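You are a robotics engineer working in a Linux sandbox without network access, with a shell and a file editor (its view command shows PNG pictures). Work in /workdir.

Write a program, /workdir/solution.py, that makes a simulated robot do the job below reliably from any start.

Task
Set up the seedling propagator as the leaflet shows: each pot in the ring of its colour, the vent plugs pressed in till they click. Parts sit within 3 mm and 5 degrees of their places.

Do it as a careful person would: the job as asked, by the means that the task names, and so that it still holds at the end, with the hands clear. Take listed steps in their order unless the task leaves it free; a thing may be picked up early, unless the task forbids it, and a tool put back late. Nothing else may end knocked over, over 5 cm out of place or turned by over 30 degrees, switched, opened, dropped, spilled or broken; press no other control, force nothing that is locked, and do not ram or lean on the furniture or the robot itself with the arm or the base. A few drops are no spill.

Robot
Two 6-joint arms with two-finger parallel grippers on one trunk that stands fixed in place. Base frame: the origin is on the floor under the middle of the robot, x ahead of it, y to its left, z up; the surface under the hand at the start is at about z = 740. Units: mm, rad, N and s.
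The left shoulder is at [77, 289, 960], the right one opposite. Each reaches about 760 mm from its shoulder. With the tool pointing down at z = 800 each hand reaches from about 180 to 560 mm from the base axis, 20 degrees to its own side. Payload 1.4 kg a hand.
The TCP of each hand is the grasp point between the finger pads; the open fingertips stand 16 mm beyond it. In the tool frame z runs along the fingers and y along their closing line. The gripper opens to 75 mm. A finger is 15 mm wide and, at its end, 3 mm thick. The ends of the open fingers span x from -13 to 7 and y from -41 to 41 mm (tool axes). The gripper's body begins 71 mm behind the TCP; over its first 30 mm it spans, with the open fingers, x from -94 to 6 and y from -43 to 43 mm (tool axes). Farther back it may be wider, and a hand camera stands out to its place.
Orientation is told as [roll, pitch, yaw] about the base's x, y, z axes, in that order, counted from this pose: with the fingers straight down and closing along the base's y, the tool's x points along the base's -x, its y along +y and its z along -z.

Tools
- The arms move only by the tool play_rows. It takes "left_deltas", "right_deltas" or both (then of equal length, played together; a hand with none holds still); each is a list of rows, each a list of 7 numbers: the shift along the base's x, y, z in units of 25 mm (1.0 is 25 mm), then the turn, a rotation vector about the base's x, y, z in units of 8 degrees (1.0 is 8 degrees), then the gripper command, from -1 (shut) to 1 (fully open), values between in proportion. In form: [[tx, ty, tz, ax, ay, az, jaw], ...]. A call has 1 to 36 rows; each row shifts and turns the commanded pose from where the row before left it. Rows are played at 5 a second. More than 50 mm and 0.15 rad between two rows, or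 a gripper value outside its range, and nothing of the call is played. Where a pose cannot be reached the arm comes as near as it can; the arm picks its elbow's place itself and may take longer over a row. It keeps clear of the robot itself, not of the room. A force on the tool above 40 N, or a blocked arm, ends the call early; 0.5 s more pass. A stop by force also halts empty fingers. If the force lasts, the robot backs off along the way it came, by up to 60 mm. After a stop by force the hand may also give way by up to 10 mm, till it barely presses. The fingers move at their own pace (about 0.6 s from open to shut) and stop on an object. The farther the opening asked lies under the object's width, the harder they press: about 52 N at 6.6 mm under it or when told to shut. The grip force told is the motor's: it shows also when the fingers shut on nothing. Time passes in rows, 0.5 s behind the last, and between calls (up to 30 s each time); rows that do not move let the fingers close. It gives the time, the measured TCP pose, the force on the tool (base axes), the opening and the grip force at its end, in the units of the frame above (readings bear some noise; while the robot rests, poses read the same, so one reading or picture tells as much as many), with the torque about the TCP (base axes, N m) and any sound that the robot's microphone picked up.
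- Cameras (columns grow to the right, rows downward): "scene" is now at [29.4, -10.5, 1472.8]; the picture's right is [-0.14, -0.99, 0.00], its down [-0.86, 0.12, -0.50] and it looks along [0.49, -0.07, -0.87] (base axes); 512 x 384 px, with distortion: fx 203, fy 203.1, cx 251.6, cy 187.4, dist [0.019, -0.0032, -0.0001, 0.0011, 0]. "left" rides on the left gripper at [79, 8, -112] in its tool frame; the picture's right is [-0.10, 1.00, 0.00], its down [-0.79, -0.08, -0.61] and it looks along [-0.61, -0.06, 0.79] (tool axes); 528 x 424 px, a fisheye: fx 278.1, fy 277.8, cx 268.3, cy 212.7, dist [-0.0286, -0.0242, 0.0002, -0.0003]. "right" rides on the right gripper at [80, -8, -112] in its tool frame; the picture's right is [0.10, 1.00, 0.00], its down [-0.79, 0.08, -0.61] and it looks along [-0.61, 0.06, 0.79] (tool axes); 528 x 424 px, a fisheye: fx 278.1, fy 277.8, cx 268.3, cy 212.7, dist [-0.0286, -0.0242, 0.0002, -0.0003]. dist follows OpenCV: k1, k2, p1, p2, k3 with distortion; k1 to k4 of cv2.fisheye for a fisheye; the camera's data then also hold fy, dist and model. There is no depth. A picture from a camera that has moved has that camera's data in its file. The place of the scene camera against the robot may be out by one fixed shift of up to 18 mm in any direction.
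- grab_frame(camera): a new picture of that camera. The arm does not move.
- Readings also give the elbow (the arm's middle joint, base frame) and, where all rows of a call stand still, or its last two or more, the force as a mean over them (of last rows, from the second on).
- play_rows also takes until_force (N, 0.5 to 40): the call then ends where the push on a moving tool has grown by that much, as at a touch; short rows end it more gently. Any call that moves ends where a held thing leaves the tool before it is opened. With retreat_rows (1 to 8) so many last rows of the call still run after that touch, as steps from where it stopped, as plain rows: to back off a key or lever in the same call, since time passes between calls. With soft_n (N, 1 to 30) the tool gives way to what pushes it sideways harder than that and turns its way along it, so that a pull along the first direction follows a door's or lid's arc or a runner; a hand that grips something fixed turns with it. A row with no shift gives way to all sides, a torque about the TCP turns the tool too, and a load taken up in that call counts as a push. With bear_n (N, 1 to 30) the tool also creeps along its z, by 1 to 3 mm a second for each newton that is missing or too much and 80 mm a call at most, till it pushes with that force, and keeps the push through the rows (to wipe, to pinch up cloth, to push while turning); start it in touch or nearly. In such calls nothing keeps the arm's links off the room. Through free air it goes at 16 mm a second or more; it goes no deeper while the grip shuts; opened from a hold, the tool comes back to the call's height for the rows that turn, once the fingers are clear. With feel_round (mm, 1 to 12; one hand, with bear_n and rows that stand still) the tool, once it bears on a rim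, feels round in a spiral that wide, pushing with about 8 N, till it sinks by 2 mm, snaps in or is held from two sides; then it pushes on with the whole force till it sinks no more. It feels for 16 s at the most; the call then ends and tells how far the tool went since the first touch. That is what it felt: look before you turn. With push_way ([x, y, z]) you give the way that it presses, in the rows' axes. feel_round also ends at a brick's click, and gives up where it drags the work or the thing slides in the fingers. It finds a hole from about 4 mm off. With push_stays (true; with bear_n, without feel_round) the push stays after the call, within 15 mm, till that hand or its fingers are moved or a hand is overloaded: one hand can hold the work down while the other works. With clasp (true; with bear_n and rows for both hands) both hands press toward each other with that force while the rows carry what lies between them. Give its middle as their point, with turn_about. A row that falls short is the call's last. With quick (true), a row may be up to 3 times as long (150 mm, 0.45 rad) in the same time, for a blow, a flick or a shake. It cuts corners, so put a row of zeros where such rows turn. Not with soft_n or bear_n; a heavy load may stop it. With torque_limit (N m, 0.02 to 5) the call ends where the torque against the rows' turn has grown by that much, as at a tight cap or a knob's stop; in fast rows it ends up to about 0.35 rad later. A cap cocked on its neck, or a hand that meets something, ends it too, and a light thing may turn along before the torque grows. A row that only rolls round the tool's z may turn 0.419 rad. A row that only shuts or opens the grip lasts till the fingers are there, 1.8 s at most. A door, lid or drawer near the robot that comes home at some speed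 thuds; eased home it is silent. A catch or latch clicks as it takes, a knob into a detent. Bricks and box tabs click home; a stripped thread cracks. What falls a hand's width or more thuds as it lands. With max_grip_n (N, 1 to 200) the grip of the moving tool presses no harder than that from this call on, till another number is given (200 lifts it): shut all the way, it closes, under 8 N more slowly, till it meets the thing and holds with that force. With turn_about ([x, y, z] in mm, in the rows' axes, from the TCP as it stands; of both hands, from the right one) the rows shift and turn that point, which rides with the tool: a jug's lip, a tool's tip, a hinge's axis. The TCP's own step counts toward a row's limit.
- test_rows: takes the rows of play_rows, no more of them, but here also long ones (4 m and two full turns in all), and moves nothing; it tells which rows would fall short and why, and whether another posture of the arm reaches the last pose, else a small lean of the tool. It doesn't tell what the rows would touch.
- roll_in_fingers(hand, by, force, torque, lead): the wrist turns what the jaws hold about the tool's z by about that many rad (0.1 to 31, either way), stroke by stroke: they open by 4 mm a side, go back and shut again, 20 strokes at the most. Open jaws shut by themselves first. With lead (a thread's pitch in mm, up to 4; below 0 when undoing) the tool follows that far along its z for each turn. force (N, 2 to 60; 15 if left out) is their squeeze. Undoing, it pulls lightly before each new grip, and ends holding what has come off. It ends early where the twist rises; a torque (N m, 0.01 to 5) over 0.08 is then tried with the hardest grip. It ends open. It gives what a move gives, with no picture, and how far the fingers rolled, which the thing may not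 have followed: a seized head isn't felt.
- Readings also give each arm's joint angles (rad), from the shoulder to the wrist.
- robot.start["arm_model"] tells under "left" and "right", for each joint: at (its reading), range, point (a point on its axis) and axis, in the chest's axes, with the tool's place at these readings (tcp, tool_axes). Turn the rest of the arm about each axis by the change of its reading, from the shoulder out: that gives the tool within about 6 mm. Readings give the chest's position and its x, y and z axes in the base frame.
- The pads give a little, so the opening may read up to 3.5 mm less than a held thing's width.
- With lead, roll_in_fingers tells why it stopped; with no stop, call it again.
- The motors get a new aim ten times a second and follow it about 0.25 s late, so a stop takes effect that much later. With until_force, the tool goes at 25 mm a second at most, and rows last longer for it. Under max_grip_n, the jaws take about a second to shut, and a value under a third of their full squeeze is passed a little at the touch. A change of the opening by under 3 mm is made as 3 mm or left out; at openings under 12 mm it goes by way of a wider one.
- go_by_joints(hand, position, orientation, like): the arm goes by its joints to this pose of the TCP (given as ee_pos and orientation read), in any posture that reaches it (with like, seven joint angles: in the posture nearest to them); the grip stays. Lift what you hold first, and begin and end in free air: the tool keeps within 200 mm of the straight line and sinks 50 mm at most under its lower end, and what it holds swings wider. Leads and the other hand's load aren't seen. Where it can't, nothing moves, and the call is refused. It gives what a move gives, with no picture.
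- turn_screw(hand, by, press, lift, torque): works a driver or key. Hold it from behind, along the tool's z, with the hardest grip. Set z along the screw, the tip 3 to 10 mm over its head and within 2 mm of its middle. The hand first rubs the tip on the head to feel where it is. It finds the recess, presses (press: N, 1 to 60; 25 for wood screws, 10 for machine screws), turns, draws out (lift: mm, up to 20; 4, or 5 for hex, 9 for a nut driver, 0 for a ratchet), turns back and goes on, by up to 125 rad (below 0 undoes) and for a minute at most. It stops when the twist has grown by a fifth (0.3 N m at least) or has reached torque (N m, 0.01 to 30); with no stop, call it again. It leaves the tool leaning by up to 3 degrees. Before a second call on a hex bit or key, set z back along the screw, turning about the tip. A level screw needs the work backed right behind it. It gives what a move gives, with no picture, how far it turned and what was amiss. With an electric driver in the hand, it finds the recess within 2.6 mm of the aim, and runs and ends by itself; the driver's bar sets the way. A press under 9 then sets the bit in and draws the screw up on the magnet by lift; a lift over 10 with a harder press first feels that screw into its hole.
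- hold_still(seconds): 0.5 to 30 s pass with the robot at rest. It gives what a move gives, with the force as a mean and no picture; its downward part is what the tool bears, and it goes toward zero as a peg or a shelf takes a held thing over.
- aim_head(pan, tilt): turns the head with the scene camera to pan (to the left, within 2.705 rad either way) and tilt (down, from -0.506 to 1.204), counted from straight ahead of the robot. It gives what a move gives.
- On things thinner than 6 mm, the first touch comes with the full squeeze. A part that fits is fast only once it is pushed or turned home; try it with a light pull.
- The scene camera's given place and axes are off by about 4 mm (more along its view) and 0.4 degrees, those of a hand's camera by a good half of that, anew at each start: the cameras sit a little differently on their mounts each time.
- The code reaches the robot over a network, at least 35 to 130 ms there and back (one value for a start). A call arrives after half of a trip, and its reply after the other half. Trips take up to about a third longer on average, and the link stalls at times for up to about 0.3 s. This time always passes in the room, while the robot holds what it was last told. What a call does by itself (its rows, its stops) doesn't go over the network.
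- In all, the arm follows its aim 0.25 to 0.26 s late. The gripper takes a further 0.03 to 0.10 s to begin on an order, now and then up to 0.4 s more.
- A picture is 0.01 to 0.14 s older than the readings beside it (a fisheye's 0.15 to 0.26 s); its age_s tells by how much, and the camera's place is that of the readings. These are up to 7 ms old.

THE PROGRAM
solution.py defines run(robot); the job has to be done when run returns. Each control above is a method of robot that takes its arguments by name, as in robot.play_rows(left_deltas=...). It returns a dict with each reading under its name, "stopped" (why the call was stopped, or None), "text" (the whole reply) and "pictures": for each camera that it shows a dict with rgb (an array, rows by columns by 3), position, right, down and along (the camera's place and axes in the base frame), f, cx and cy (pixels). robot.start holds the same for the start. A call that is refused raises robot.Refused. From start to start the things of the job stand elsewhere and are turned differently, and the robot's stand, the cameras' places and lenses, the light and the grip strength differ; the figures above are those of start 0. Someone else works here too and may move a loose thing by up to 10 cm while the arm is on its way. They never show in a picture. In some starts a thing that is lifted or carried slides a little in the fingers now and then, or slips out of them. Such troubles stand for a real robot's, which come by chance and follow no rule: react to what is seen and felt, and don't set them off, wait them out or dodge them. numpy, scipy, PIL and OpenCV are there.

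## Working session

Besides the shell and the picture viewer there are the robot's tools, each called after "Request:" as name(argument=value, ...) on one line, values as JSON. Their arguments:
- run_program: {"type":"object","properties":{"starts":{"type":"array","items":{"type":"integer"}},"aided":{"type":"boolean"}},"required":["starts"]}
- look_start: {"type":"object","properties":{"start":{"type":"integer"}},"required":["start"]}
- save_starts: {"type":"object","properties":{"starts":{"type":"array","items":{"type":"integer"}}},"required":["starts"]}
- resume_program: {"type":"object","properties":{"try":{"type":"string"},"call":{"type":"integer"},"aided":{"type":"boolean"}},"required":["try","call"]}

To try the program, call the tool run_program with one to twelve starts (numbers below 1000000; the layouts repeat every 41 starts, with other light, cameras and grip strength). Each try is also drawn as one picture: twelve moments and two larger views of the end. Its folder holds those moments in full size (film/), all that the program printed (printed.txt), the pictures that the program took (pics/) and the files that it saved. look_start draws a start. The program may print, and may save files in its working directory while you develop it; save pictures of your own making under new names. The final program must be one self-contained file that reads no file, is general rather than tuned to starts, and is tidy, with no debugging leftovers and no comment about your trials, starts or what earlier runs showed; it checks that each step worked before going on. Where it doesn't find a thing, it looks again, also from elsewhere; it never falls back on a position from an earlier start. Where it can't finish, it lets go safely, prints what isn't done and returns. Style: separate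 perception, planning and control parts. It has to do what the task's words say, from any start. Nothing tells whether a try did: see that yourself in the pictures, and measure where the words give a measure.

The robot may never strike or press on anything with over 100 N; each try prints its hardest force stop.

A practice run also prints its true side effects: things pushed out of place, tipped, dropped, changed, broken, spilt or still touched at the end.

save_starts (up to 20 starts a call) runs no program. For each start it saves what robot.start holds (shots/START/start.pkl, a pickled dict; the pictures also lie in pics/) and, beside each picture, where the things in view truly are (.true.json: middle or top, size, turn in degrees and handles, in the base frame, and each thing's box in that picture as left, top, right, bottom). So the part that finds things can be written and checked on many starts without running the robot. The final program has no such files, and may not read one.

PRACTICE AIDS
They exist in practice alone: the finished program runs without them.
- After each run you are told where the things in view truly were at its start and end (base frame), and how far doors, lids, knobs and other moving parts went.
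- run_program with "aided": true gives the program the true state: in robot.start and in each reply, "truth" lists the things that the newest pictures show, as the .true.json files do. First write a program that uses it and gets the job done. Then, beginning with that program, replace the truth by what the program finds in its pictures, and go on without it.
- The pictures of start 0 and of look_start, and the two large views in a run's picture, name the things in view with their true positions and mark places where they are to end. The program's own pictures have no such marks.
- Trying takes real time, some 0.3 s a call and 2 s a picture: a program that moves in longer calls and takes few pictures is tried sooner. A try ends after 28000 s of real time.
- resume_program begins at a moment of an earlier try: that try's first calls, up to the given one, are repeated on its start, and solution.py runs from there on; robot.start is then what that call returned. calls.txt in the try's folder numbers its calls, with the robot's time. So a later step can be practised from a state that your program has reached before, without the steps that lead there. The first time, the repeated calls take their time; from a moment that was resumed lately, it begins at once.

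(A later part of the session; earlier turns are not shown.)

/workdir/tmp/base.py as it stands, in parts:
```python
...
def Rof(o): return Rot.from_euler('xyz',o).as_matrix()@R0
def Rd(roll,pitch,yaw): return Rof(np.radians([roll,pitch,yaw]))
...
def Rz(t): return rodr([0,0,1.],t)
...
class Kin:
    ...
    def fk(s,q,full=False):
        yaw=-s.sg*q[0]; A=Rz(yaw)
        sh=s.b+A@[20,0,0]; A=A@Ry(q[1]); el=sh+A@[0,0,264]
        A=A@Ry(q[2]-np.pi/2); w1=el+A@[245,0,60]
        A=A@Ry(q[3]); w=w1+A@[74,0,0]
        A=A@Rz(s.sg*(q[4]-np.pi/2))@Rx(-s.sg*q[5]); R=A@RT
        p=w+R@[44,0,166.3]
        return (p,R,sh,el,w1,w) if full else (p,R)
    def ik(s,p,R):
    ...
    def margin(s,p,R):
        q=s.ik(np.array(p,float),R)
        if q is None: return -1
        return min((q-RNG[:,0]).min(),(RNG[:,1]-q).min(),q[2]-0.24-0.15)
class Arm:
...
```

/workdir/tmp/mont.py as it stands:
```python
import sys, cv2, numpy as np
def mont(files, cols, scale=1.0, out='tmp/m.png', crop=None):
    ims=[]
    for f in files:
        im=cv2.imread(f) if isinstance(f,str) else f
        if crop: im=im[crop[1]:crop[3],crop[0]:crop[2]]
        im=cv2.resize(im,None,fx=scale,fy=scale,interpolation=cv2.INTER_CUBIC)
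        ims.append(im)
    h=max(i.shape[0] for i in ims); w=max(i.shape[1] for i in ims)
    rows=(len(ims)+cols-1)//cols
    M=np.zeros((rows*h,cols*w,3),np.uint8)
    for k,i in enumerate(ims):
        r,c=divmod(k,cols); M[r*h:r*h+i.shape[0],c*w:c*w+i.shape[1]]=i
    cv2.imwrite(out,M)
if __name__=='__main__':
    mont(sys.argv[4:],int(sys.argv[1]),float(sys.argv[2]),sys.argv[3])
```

View /workdir/tmp/m.png

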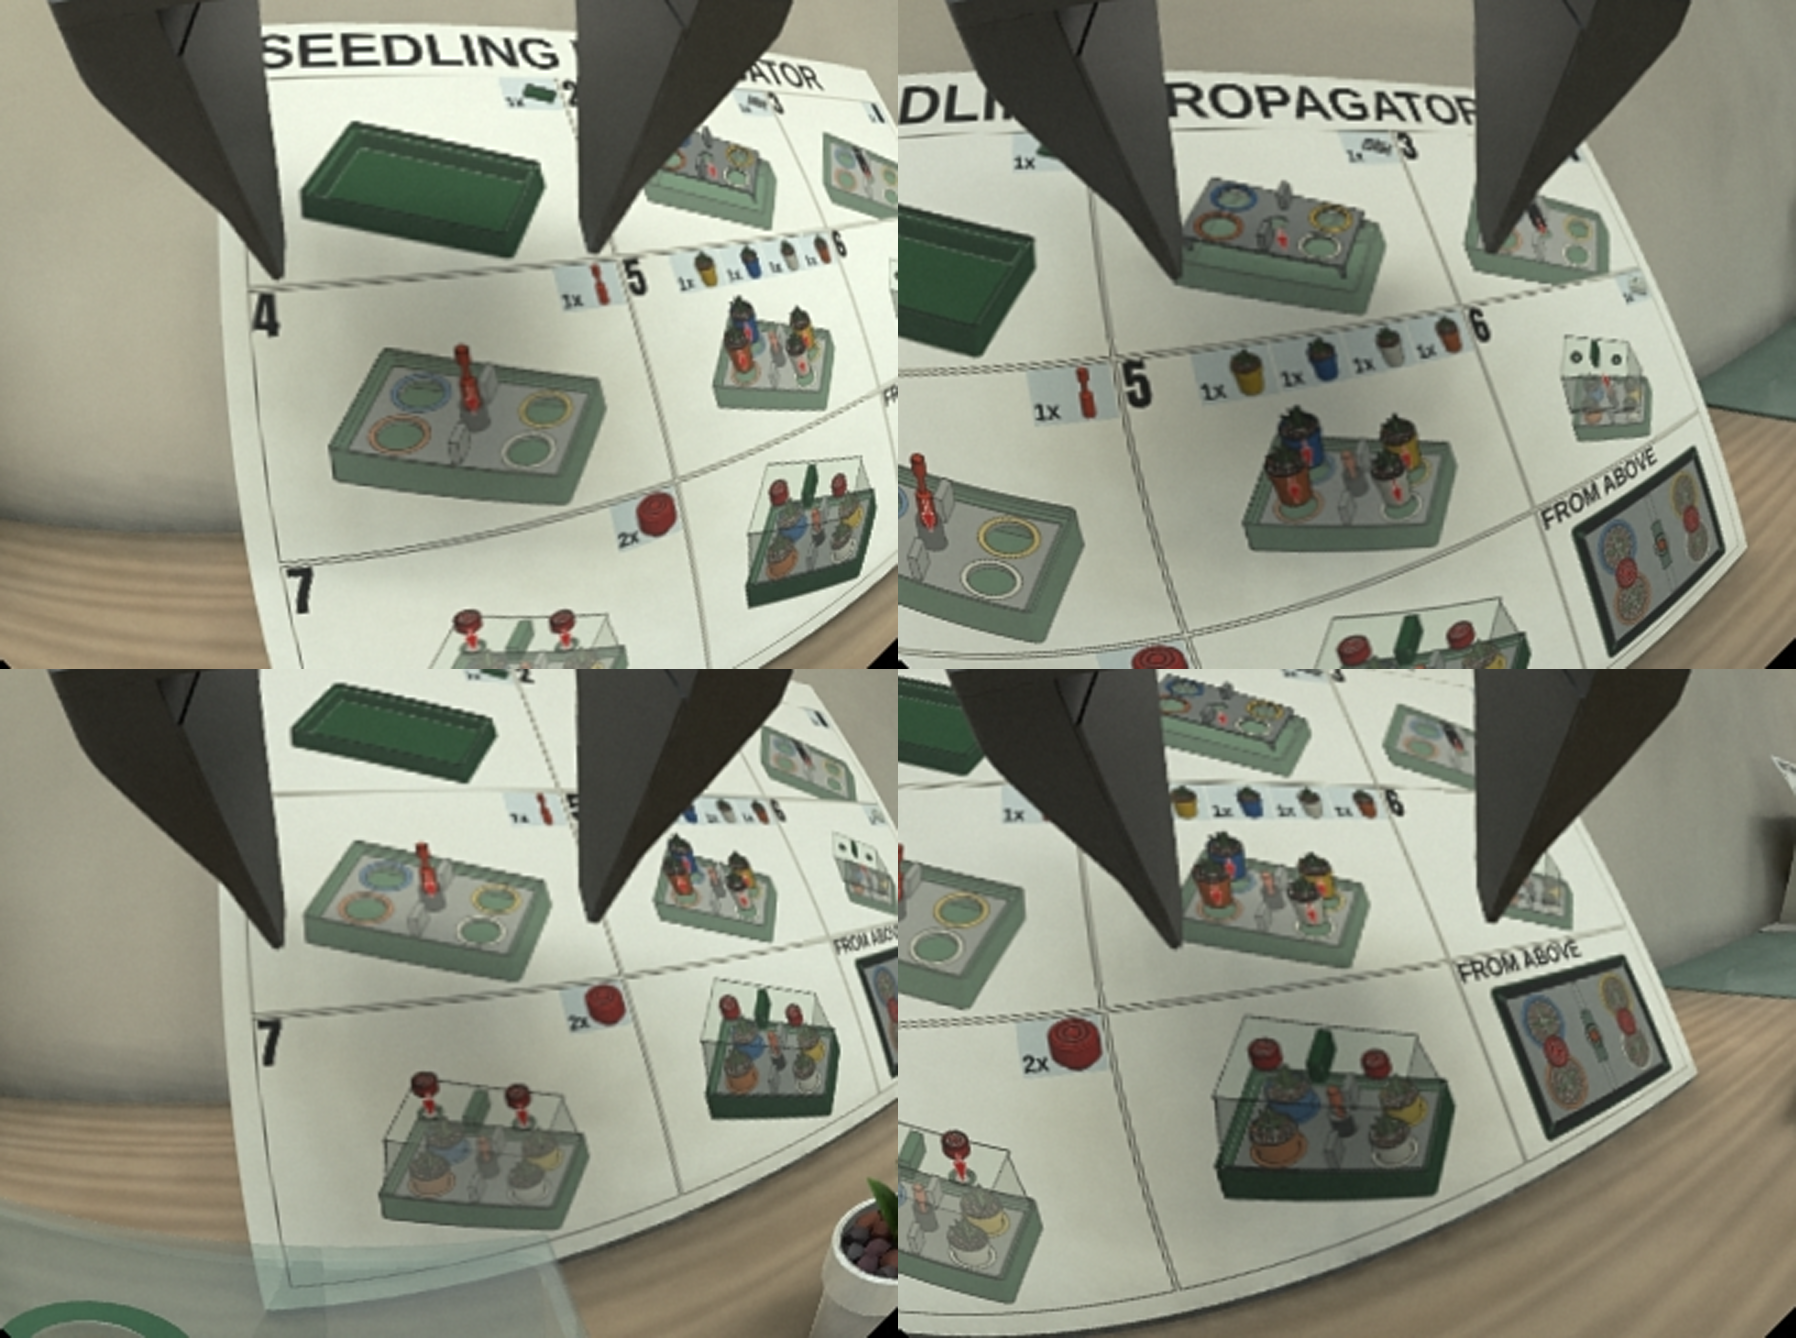

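View /workdir/tmp/m2.png

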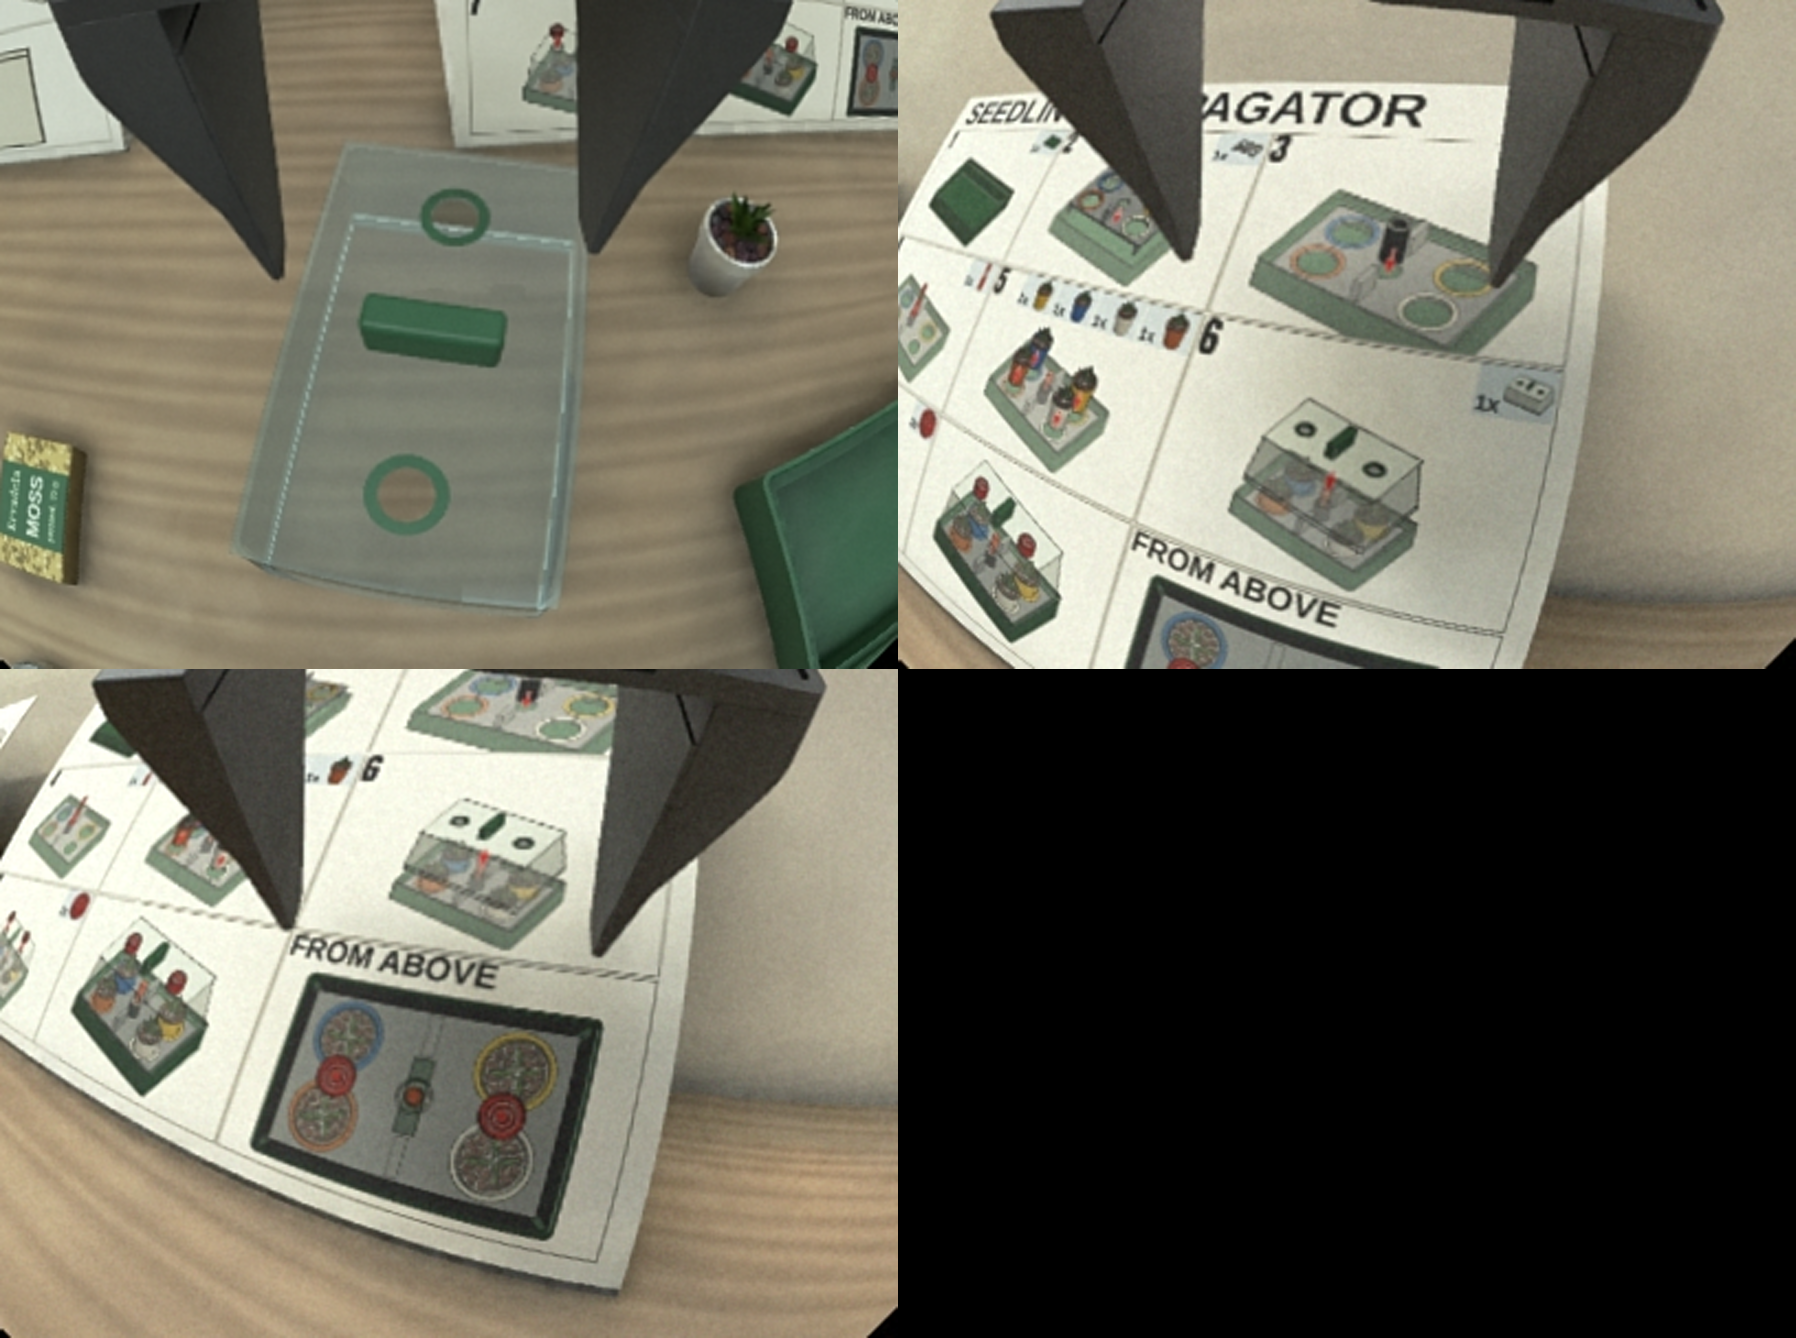

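```bash
cd /workdir; python3 - <<'E'
import sys,glob,cv2; sys.path.insert(0,'tmp')
from mont import mont
F=sorted(glob.glob('runs/005_start3/pics/*.png'))[3:]
I=[cv2.rotate(cv2.imread(f),cv2.ROTATE_180) for f in F]
mont([I[i] for i in [5,7,8,10,13,14,15,16,17,18,19,21]],4,1.2,'tmp/m.png',crop=(60,100,468,424))
mont([I[i] for i in [22,23,24,25,27,28,30,31,33]],3,1.55,'tmp/m2.png',crop=(60,100,468,424))
E
```

```text
(no output)
```

View /workdir/tmp/m.png

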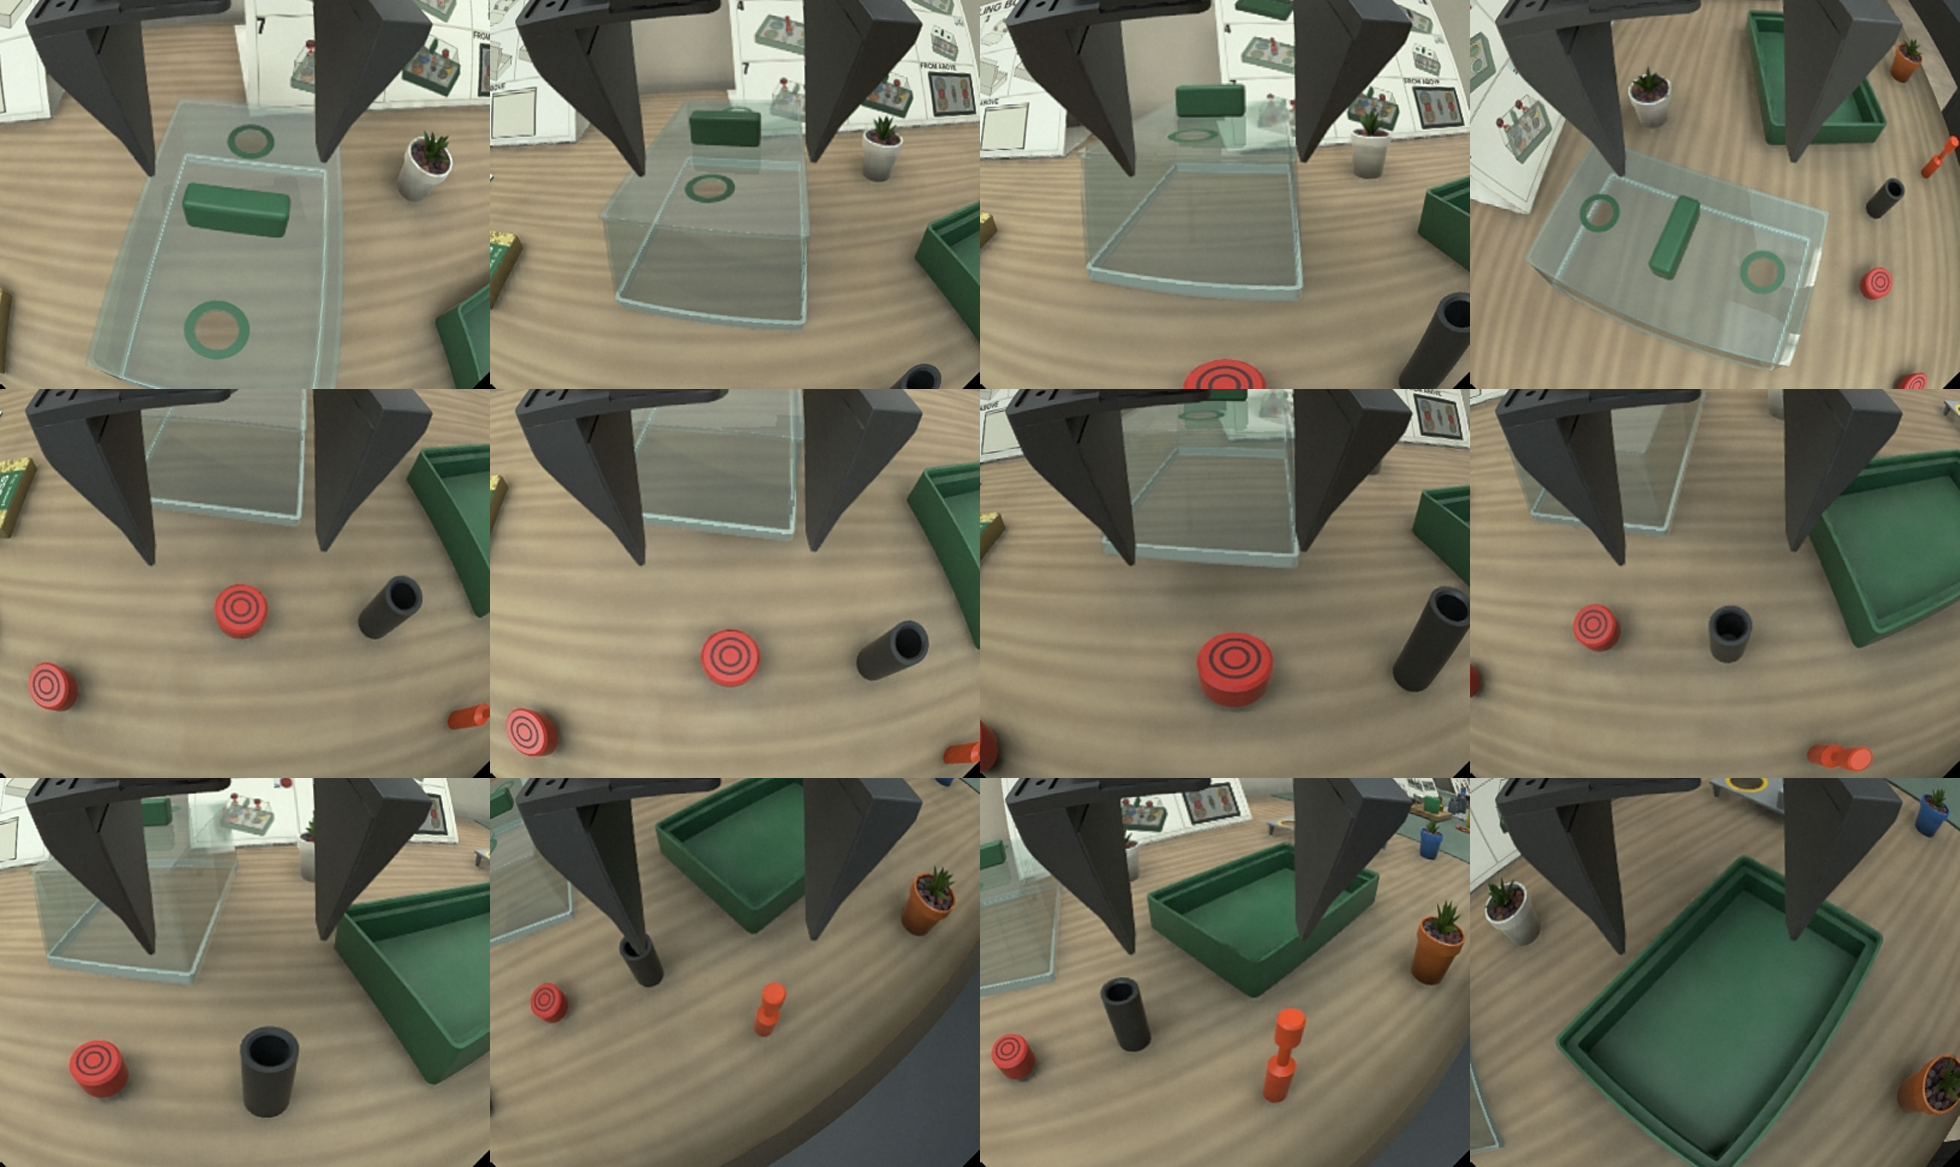

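View /workdir/tmp/m2.png

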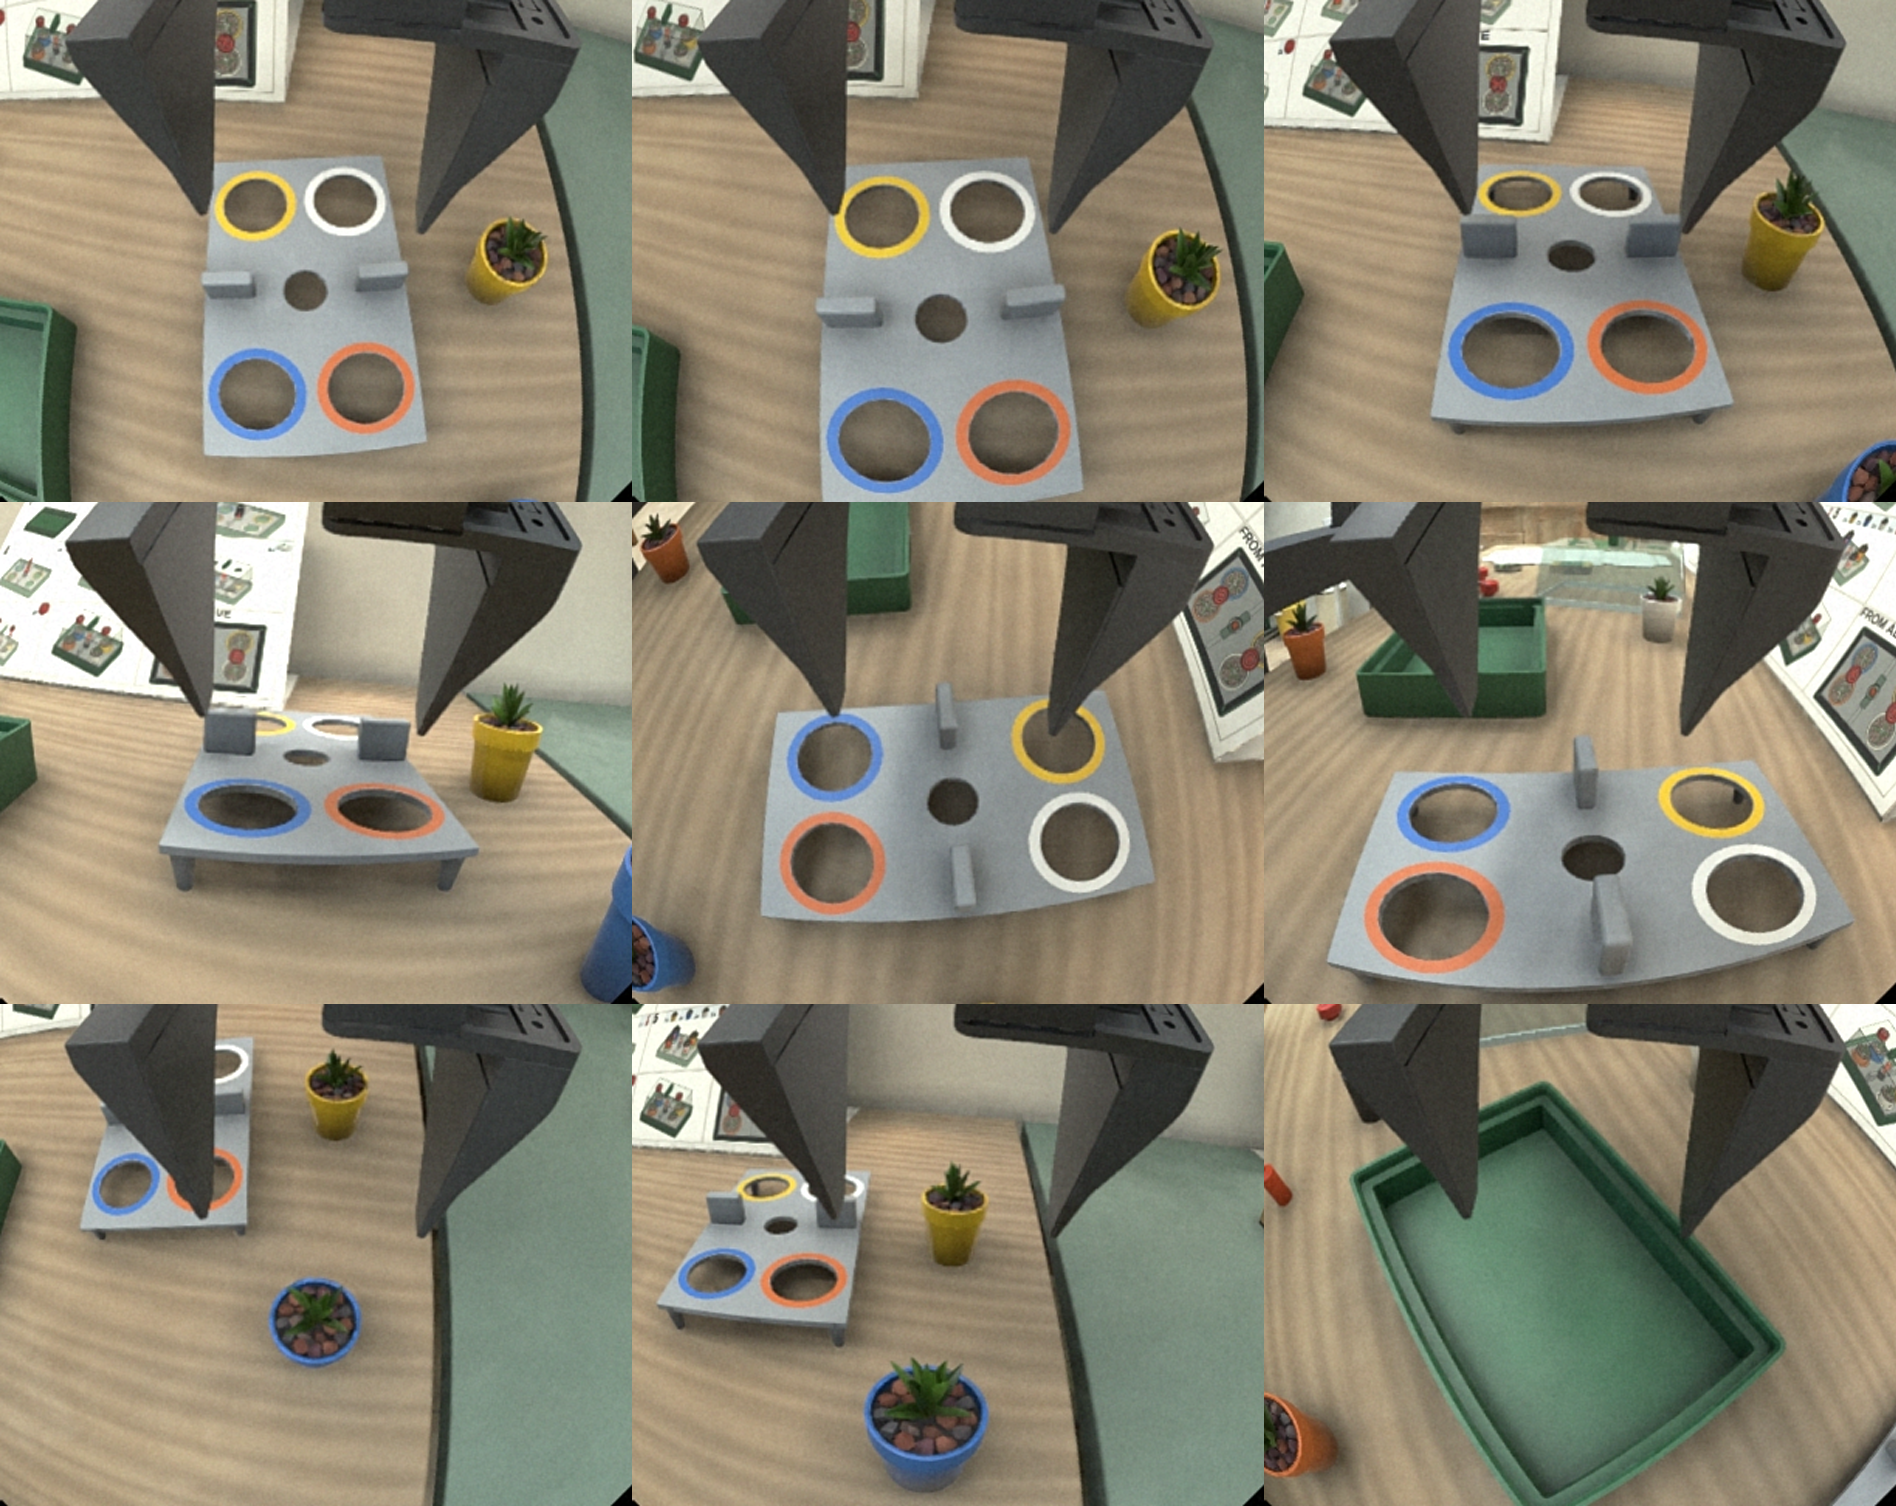

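```bash
cd /workdir; cat >> tmp/base.py <<'E'
LOG=[]
def qof(r,n): return np.array(r[n+'_joint angles'])[[0,1,3,4,5,6]]
def qfine(A,r): return A.k.ik(np.array(r[A.n+'_ee_pos']),Rof(r[A.n+'_orientation']))
def play_q(A,qs,tail=0,jaw=None,tag='',**kw):
    if jaw is not None: A.jaw=jaw
    rows=[]; pp,RR=A.p,A.R
    for q in qs:
        pn,Rn=A.k.fk(q)
        rows.append([*map(float,(pn-pp)/25),*map(float,np.degrees(Rot.from_matrix(Rn@RR.T).as_rotvec())/8),A.jaw]); pp,RR=pn,Rn
    rows+=[[0,0,0,0,0,0,A.jaw]]*tail
    for i in range(0,len(rows),36): r=A.r.play_rows(**{A.n+'_deltas':rows[i:i+36]},**kw)
    A.p,A.R=pp,RR; A.last=r
    LOG.append(dict(arm=A.n,tag=tag,qs=np.array(qs),r={k:v for k,v in r.items() if k not in('pictures',)}))
    return r
def goq(A,p,R,tail=1,step=0.06,**kw):
    q0=A.k.ik(A.p,A.R); q1=A.k.ik(np.array(p,float),R)
    if q1 is None or A.k.margin(p,R)<0.02: print('unreachable',p); return None
    n=int(max(1,np.ceil(abs(q1-q0).max()/step)))
    r=play_q(A,[q0+(q1-q0)*i/n for i in range(1,n+1)],tail=tail,**kw)
    e=np.array(r[A.n+'_ee_pos'])-A.p
    if np.linalg.norm(e)>25 or r['stopped']:
        print(r['text']); A.p=np.array(r[A.n+'_ee_pos']); A.R=Rof(r[A.n+'_orientation'])
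    return r
def snap(robot,cam):
    g=robot.grab_frame(camera=cam); LOG[-1].setdefault('pics',{})[cam]=g['pictures'][cam]; LOG[-1]['truth']=g.get('truth'); return g['pictures'][cam]
E
cat tmp/base.py > solution.py; cat >> solution.py <<'E'
def run(robot):
    L=Arm(robot,'left'); A=Arm(robot,'right')
    goq(L,[250,400,1000],Rd(0,0,0))
    def rep(tag,r):
        qc=A.k.ik(A.p,A.R)
        print(f'{tag:14s}','qerr mrad',(1000*(qfine(A,r)-qc)).round(0),'perr',np.array(r['right_ee_pos'])-A.p,'F',r['right_contact_force'],r['time'])
    rep('go',goq(A,[420,-150,900],Rd(0,0,20),tail=0))
    for i in range(3): rep('hold',robot.hold_still(seconds=1.0))
    rep('zero',play_q(A,[],tail=1))
    qb=A.k.ik(A.p,A.R)
    for sg in [1,-1,1,-1]:
        for i in range(1,7):
            q=A.k.ik(A.p,A.R)+sg*0.008
            rep(f'step{sg}',play_q(A,[q]))
    for sg in [1,-1]:
        for amp in [0.05,0.15]:
            n=int(amp/0.025)
            rep(f'out {sg*amp}',play_q(A,[qb+sg*amp*i/n for i in range(1,n+1)]))
            rep(f'back',play_q(A,[qb+sg*amp*i/n for i in range(n-1,-1,-1)]))
            rep('hold',robot.hold_still(seconds=1.0))
    for amp in [0.02,0.03]:
        for N in [8,16]:
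            play_q(A,[qb+0.04,qb])
            rep(f'dither{amp},{N}',play_q(A,[qb+amp*(-1)**i*(1-i/N) for i in range(N+1)]))
    pickle.dump(LOG,open('log.pkl','wb'))
E
```

```text
(no output)
```

Request:
run_program(starts=[3])

```text
start 3: the program crashed; ended at 57 s after 48 calls; force stops 0; side effects: none; picture: runs/006_start3/film.png
truly, at the start (base frame, mm): green water tray middle [369.0, 18.0, 757.0], turned 99.0 degrees; grey pot rack middle [487.0, -209.0, 762.0], turned 9.0 degrees; clear dome middle [481.0, 266.0, 790.0], turned -12.0 degrees; orange seedling pot middle [218.0, -24.0, 774.0], turned -53.0 degrees; white seedling pot middle [539.0, 108.0, 773.0], turned 93.0 degrees; blue seedling pot middle [349.0, -322.0, 774.0], turned -42.0 degrees; yellow seedling pot middle [508.0, -322.0, 773.0], turned 95.0 degrees; black gauge tube middle [303.0, 191.0, 762.0], turned 166.0 degrees; orange float middle [224.0, 143.0, 773.0], turned 108.0 degrees; red vent plug middle [314.0, 271.0, 750.0], turned 133.0 degrees; red vent plug middle [267.0, 379.0, 750.0], turned -50.0 degrees; sealed seedling dish middle [295.0, 470.0, 748.0], turned 90.0 degrees; moss brick middle [415.0, 470.0, 748.0], turned -2.0 degrees
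truly, at the end (base frame, mm): green water tray middle [369.0, 18.0, 757.0], turned 99.0 degrees; grey pot rack middle [487.0, -209.0, 762.0], turned 9.0 degrees; clear dome middle [481.0, 266.0, 790.0], turned -12.0 degrees; orange seedling pot middle [218.0, -24.0, 774.0], turned -53.0 degrees; white seedling pot middle [539.0, 108.0, 773.0], turned 93.0 degrees; blue seedling pot middle [349.0, -322.0, 774.0], turned -42.0 degrees; yellow seedling pot middle [508.0, -322.0, 773.0], turned 95.0 degrees; black gauge tube middle [303.0, 191.0, 762.0], turned 166.0 degrees; orange float middle [224.0, 143.0, 773.0], turned 108.0 degrees; red vent plug middle [314.0, 271.0, 750.0], turned 133.0 degrees; red vent plug middle [267.0, 379.0, 750.0], turned -50.0 degrees; sealed seedling dish middle [295.0, 470.0, 748.0], turned 90.0 degrees; white seedling box right front ear middle [267.0, 563.0, 741.0], turned to -0.0 degrees (shut 90.0, open 0.0); moss brick middle [415.0, 470.0, 748.0], turned -2.0 degrees; white seedling box right side middle [356.0, 563.0, 741.0], turned to 0.0 degrees (shut 90.0, open 0.0); white seedling box right back ear middle [443.0, 563.0, 741.0], turned to 0.0 degrees (shut 90.0, open 0.0)
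truly, parts that move: white seedling box right front ear turns from 90 (shut) to 0 (open) degrees: -0 at the start, -0 to -0 on the way, -0 at the end; white seedling box right side turns from 90 (shut) to 0 (open) degrees: 0 at the start, 0 to 0 on the way, 0 at the end; white seedling box right back ear turns from 90 (shut) to 0 (open) degrees: 0 at the start, 0 to 0 on the way, 0 at the end
. 20.  2.  7. 11. 10.] perr [-3.67 -0.71 -7.19] F [0.1, 0.1, -0.7] 30.1
step-1         qerr mrad [ 5. 17.  9.  1.  8.  7.] perr [-3.7 -0.5 -8. ] F [0.3, 0.5, 0.0] 30.9
out 0.05       qerr mrad [ -4. -15.  -4.  -9.  -8. -10.] perr [4.14 1.12 5.06] F [-2.0, -1.9, -0.2] 31.8
back           qerr mrad [ 2. 30. -2.  8.  7.  5.] perr [ -2.8  -1.5 -10.2] F [-0.8, 0.1, -1.5] 32.8
hold           qerr mrad [ 2. 27.  0.  4.  9.  7.] perr [-2.4 -1.5 -9.9] F [-0.1, 1.2, -0.4] 34.3
out 0.15       qerr mrad [ -5. -18.   3. -16.  -8. -10.] perr [4.04 1.66 2.54] F [1.1, -0.3, 0.2] 35.9
back           qerr mrad [ 1. 14. 20. -4.  8.  3.] perr [-4.5 -2.7 -9.4] F [-1.4, -0.5, -0.8] 37.4
hold           qerr mrad [ 1. 15. 17. -4.  8.  3.] perr [-4.  -2.7 -9.2] F [0.0, 0.0, -0.1] 39.0
out -0.05      qerr mrad [ 5. 16. 20. -2. 10.  9.] perr [ -5.28  -0.97 -11.38] F [-0.1, -0.4, -0.3] 39.9
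back           qerr mrad [ -5.  -7.  -7. -12.  -8.  -7.] perr [5.2 1.1 3.7] F [-0.1, -0.5, 0.4] 40.9
hold           qerr mrad [ -5.  -7.  -7. -12.  -8.  -7.] perr [5.1 1.2 3.6] F [0.5, 0.2, 0.6] 42.4
out -0.15      qerr mrad [ 7. 11. 21. -6.  7.  6.] perr [ -2.93   1.82 -11.11] F [-1.2, 1.0, -0.7] 44.1
back           qerr mrad [  3. -14.  -0. -14. -11.  -6.] perr [2.8 4.3 4.8] F [0.6, 0.6, 0.4] 45.7
hold           qerr mrad [  4. -15.   2. -15. -11.  -5.] perr [2.5 4.4 4.6] F [0.8, 0.7, 0.7] 47.2
dither0.02,8   qerr mrad [ 1.  9.  6. -6.  4. -3.] perr [-0.6 -0.5 -4.9] F [0.4, 1.6, 1.0] 50.5
dither0.02,16  qerr mrad [ 2.  7.  6. -2.  2. -0.] perr [-1.7 -0.3 -3.8] F [-0.4, -0.8, -0.7] 55.5
Traceback (most recent call last):
  File "solution.py", line 115, in run
    rep(f'dither{amp},{N}',play_q(A,[qb+amp*(-1)**i*(1-i/N) for i in range(N+1)]))
                           ~~~~~~^^^^^^^^^^^^^^^^^^^^^^^^^^^^^^^^^^^^^^^^^^^^^^^^
  File "solution.py", line 77, in play_q
    for i in range(0,len(rows),36): r=A.r.play_rows(**{A.n+'_deltas':rows[i:i+36]},**kw)
                                      ~~~~~~~~~~~~~^^^^^^^^^^^^^^^^^^^^^^^^^^^^^^^^^^^^^
Refused: row 2 steps farther than a row can; nothing moved
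```

```bash
cd /workdir; head -31 runs/006_start3/printed.txt
```

```text
go             qerr mrad [ 9. -8.  6. -0.  7.  9.] perr [-2.1  1.9  1.6] F [-2.5, -1.0, -0.8] 6.7
hold           qerr mrad [ 9. -8.  5. -1.  7. 11.] perr [-1.6  2.2  1.7] F [-1.7, -0.9, -0.2] 8.3
hold           qerr mrad [ 8. -8.  5. -1.  7. 10.] perr [-1.5  1.9  1.7] F [-0.7, -0.8, 0.3] 9.8
hold           qerr mrad [ 8. -6.  3.  1.  7. 10.] perr [-1.5  1.8  1.6] F [-1.9, -0.9, -0.7] 11.4
zero           qerr mrad [ 8. -7.  5. -1.  7. 10.] perr [-1.4  1.8  1.7] F [-2.0, -0.7, -0.6] 12.2
step1          qerr mrad [  0. -13.  -3.  -6.  -2.   2.] perr [2.63 1.59 5.01] F [-0.8, -0.8, -0.1] 12.9
step1          qerr mrad [ -2. -12.  -4.  -8.  -3.  -4.] perr [3.47 1.07 4.68] F [-1.5, -0.1, -0.3] 13.7
step1          qerr mrad [ -5. -15.  -1. -11.  -8.  -9.] perr [3.74 0.64 4.82] F [0.1, -0.8, 0.7] 14.4
step1          qerr mrad [ -5. -14.  -5.  -7.  -6. -10.] perr [4.11 0.69 5.41] F [-0.4, 0.1, 0.1] 15.2
step1          qerr mrad [ -2. -20.   2. -12.  -4.  -9.] perr [3.59 1.13 5.98] F [0.4, -0.5, -0.1] 15.9
step1          qerr mrad [ -6. -16.   3. -11.  -9.  -8.] perr [3.07 0.25 4.1 ] F [-0.8, -0.5, -0.4] 16.7
step-1         qerr mrad [-3. -6.  8. -2. -2. -1.] perr [-0.91 -1.27  0.28] F [-2.0, -1.0, -1.0] 17.4
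step-1         qerr mrad [3. 0. 5. 3. 5. 5.] perr [-2.09 -0.51 -0.89] F [0.3, 0.9, 0.1] 18.3
step-1         qerr mrad [5. 8. 5. 5. 8. 2.] perr [-2.96 -0.76 -3.38] F [1.1, 0.9, 0.2] 19.1
step-1         qerr mrad [ 5. 15. 14. -1. 12.  5.] perr [-4.53 -1.83 -8.22] F [-0.9, 0.4, -0.1] 19.8
step-1         qerr mrad [ 5. 15. 18. -0. 12.  6.] perr [-5.57 -2.11 -9.09] F [-0.6, 0.2, -0.3] 20.6
step-1         qerr mrad [ 6. 16.  9.  6.  8.  9.] perr [-5.  -0.5 -7.3] F [-1.3, -0.6, -0.7] 21.3
step1          qerr mrad [ 3.  8.  2. -0.  4.  3.] perr [-0.97 -0.01 -3.39] F [-1.6, -0.9, -0.8] 22.1
step1          qerr mrad [-3. -1.  1. -8. -4. -5.] perr [ 1.87 -0.03 -0.22] F [2.3, 0.3, 1.2] 22.9
step1          qerr mrad [-6. -8. -0. -8. -8. -8.] perr [ 2.94 -0.06  2.52] F [-0.3, -0.3, 0.6] 23.7
step1          qerr mrad [ -3. -15.  -2. -13.  -7.  -8.] perr [4.41 1.69 5.01] F [-0.4, 0.2, 0.7] 24.5
step1          qerr mrad [ -2. -12.   1.  -5.  -7.  -7.] perr [1.59 0.83 3.78] F [1.3, -0.7, 0.2] 25.2
step1          qerr mrad [ -5. -15.   9.  -7.  -9. -13.] perr [ 0.77 -0.75  3.1 ] F [-2.8, -0.8, -0.5] 26.2
step-1         qerr mrad [ 2. -6.  6.  0. -2. -5.] perr [-1.41  0.13  0.98] F [1.0, -0.3, -0.2] 26.9
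step-1         qerr mrad [ 4.  2. 10.  5.  2.  3.] perr [-4.09 -0.71 -2.29] F [-1.2, 0.0, -0.7] 27.8
step-1         qerr mrad [ 5.  9. 15.  1.  8.  7.] perr [-4.86 -1.26 -5.88] F [-1.2, -0.1, -0.8] 28.6
step-1         qerr mrad [ 3. 15. 10.  4.  5.  5.] perr [-4.43 -1.43 -7.02] F [0.9, -0.2, -1.3] 29.3
step-1         qerr mrad [ 6. 20.  2.  7. 11. 10.] perr [-3.67 -0.71 -7.19] F [0.1, 0.1, -0.7] 30.1
step-1         qerr mrad [ 5. 17.  9.  1.  8.  7.] perr [-3.7 -0.5 -8. ] F [0.3, 0.5, 0.0] 30.9
out 0.05       qerr mrad [ -4. -15.  -4.  -9.  -8. -10.] perr [4.14 1.12 5.06] F [-2.0, -1.9, -0.2] 31.8
back           qerr mrad [ 2. 30. -2.  8.  7.  5.] perr [ -2.8  -1.5 -10.2] F [-0.8, 0.1, -1.5] 32.8
```

```bash
cd /workdir; cat tmp/base.py > solution.py; cat >> solution.py <<'E'
def run(robot):
    rng=np.random.default_rng(1)
    L=Arm(robot,'left'); A=Arm(robot,'right')
    goq(L,[250,450,1000],Rd(0,0,0))
    T={t['name']:t for t in robot.start['truth']}
    c=np.array(T['grey pot rack']['centre'])
    n=0; poses=[]
    while n<36:
        yaw=rng.uniform(-100,130); tilt=rng.uniform(-10,35); roll=rng.uniform(-12,12)
        R=Rz(np.radians(yaw))@Rd(roll,-tilt,0)
        d=rng.uniform(190,330)
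        v=R@np.array([rng.uniform(-0.3,0.15),rng.uniform(-0.3,0.3),1]); v/=np.linalg.norm(v)
        p=c-v*d-R@[80,-8,-112]
        if p[2]<850 or p[0]>580 or A.k.margin(p,R)<0.1 or p[1]>0: continue
        poses.append((yaw,p,R)); n+=1
    poses.sort(key=lambda a:a[0])
    goq(A,[400,-250,950],Rd(0,0,0))
    for yaw,p,R in poses:
        goq(A,p,R,tail=2); snap(robot,'right')
    goq(A,[470,-209,880],Rd(0,0,0),tail=2); snap(robot,'right')
    qb=A.k.ik(A.p,A.R)
    for j in range(6):
        for sg in [1,-1]:
            e=np.zeros(6); e[j]=sg*0.06
            play_q(A,[qb+e,qb+e,qb+e/2,qb],tail=2,tag=f'j{j}{sg}'); snap(robot,'right')
    for jaw in [0.5,0,-0.5,-1]:
        play_q(A,[qb],tail=4,jaw=jaw,tag='jaw'); snap(robot,'right')
    pickle.dump(LOG,open('log.pkl','wb'))
E
```

```text
(no output)
```

Request:
run_program(starts=[3,44], aided=true)

```text
start 3: the program ran to its end; ended at 142 s after 108 calls; force stops 0; side effects: none; picture: runs/007_start3/film.png
truly, at the start (base frame, mm): green water tray middle [369.0, 18.0, 757.0], turned 99.0 degrees; grey pot rack middle [487.0, -209.0, 762.0], turned 9.0 degrees; clear dome middle [481.0, 266.0, 790.0], turned -12.0 degrees; orange seedling pot middle [218.0, -24.0, 774.0], turned -53.0 degrees; white seedling pot middle [539.0, 108.0, 773.0], turned 93.0 degrees; blue seedling pot middle [349.0, -322.0, 774.0], turned -42.0 degrees; yellow seedling pot middle [508.0, -322.0, 773.0], turned 95.0 degrees; black gauge tube middle [303.0, 191.0, 762.0], turned 166.0 degrees; orange float middle [224.0, 143.0, 773.0], turned 108.0 degrees; red vent plug middle [314.0, 271.0, 750.0], turned 133.0 degrees; red vent plug middle [267.0, 379.0, 750.0], turned -50.0 degrees; sealed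 seedling dish middle [295.0, 470.0, 748.0], turned 90.0 degrees; moss brick middle [415.0, 470.0, 748.0], turned -2.0 degrees
truly, at the end (base frame, mm): green water tray middle [369.0, 18.0, 757.0], turned 99.0 degrees; grey pot rack middle [487.0, -209.0, 762.0], turned 9.0 degrees; clear dome middle [481.0, 266.0, 790.0], turned -12.0 degrees; orange seedling pot middle [218.0, -24.0, 774.0], turned -53.0 degrees; white seedling pot middle [539.0, 108.0, 773.0], turned 93.0 degrees; blue seedling pot middle [349.0, -322.0, 774.0], turned -42.0 degrees; yellow seedling pot middle [508.0, -322.0, 773.0], turned 95.0 degrees; black gauge tube middle [303.0, 191.0, 762.0], turned 166.0 degrees; orange float middle [224.0, 143.0, 773.0], turned 108.0 degrees; red vent plug middle [314.0, 271.0, 750.0], turned 133.0 degrees; red vent plug middle [267.0, 379.0, 750.0], turned -50.0 degrees; sealed seedling dish middle [295.0, 470.0, 748.0], turned 90.0 degrees; white seedling box right front ear middle [267.0, 563.0, 741.0], turned to -0.0 degrees (shut 90.0, open 0.0); moss brick middle [415.0, 470.0, 748.0], turned -2.0 degrees; white seedling box right side middle [356.0, 563.0, 741.0], turned to 0.0 degrees (shut 90.0, open 0.0); white seedling box right back ear middle [443.0, 563.0, 741.0], turned to 0.0 degrees (shut 90.0, open 0.0)
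truly, parts that move: white seedling box right front ear turns from 90 (shut) to 0 (open) degrees: -0 at the start, -0 to -0 on the way, -0 at the end; white seedling box right side turns from 90 (shut) to 0 (open) degrees: 0 at the start, 0 to 0 on the way, 0 at the end; white seedling box right back ear turns from 90 (shut) to 0 (open) degrees: 0 at the start, 0 to 0 on the way, 0 at the end

start 44: the program ran to its end; ended at 148 s after 108 calls; force stops 0; side effects: none; picture: runs/007_start44/film.png
truly, at the start (base frame, mm): green water tray middle [369.0, 18.0, 757.0], turned 99.0 degrees; grey pot rack middle [487.0, -209.0, 762.0], turned 9.0 degrees; clear dome middle [481.0, 266.0, 790.0], turned -12.0 degrees; orange seedling pot middle [218.0, -24.0, 774.0], turned -53.0 degrees; white seedling pot middle [539.0, 108.0, 773.0], turned 93.0 degrees; blue seedling pot middle [349.0, -322.0, 774.0], turned -42.0 degrees; yellow seedling pot middle [508.0, -322.0, 773.0], turned 95.0 degrees; black gauge tube middle [303.0, 191.0, 762.0], turned 166.0 degrees; orange float middle [224.0, 143.0, 773.0], turned 108.0 degrees; red vent plug middle [314.0, 271.0, 750.0], turned 133.0 degrees; red vent plug middle [267.0, 379.0, 750.0], turned -50.0 degrees; sealed seedling dish middle [295.0, 470.0, 748.0], turned 90.0 degrees; moss brick middle [415.0, 470.0, 748.0], turned -2.0 degrees; white seedling box right side middle [356.0, 563.0, 741.0], turned to 0.0 degrees (shut 90.0, open 0.0); white seedling box right front ear middle [267.0, 563.0, 741.0], turned to -0.0 degrees (shut 90.0, open 0.0); white seedling box right back ear middle [443.0, 563.0, 741.0], turned to 0.0 degrees (shut 90.0, open 0.0)
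truly, at the end (base frame, mm): green water tray middle [369.0, 18.0, 757.0], turned 99.0 degrees; grey pot rack middle [487.0, -209.0, 762.0], turned 9.0 degrees; clear dome middle [481.0, 266.0, 790.0], turned -12.0 degrees; orange seedling pot middle [218.0, -24.0, 774.0], turned -53.0 degrees; white seedling pot middle [539.0, 108.0, 773.0], turned 93.0 degrees; blue seedling pot middle [349.0, -322.0, 774.0], turned -42.0 degrees; yellow seedling pot middle [508.0, -322.0, 773.0], turned 95.0 degrees; black gauge tube middle [303.0, 191.0, 762.0], turned 166.0 degrees; orange float middle [224.0, 143.0, 773.0], turned 108.0 degrees; red vent plug middle [314.0, 271.0, 750.0], turned 133.0 degrees; red vent plug middle [267.0, 379.0, 750.0], turned -50.0 degrees; sealed seedling dish middle [295.0, 470.0, 748.0], turned 90.0 degrees; white seedling box right front ear middle [267.0, 563.0, 741.0], turned to -0.0 degrees (shut 90.0, open 0.0); moss brick middle [415.0, 470.0, 748.0], turned -2.0 degrees; white seedling box right side middle [356.0, 563.0, 741.0], turned to 0.0 degrees (shut 90.0, open 0.0); white seedling box right back ear middle [443.0, 563.0, 741.0], turned to 0.0 degrees (shut 90.0, open 0.0)
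truly, parts that move: white seedling box right side turns from 90 (shut) to 0 (open) degrees: 0 at the start, 0 to 0 on the way, 0 at the end; white seedling box right front ear turns from 90 (shut) to 0 (open) degrees: -0 at the start, -0 to -0 on the way, -0 at the end; white seedling box right back ear turns from 90 (shut) to 0 (open) degrees: 0 at the start, 0 to 0 on the way, 0 at the end
```

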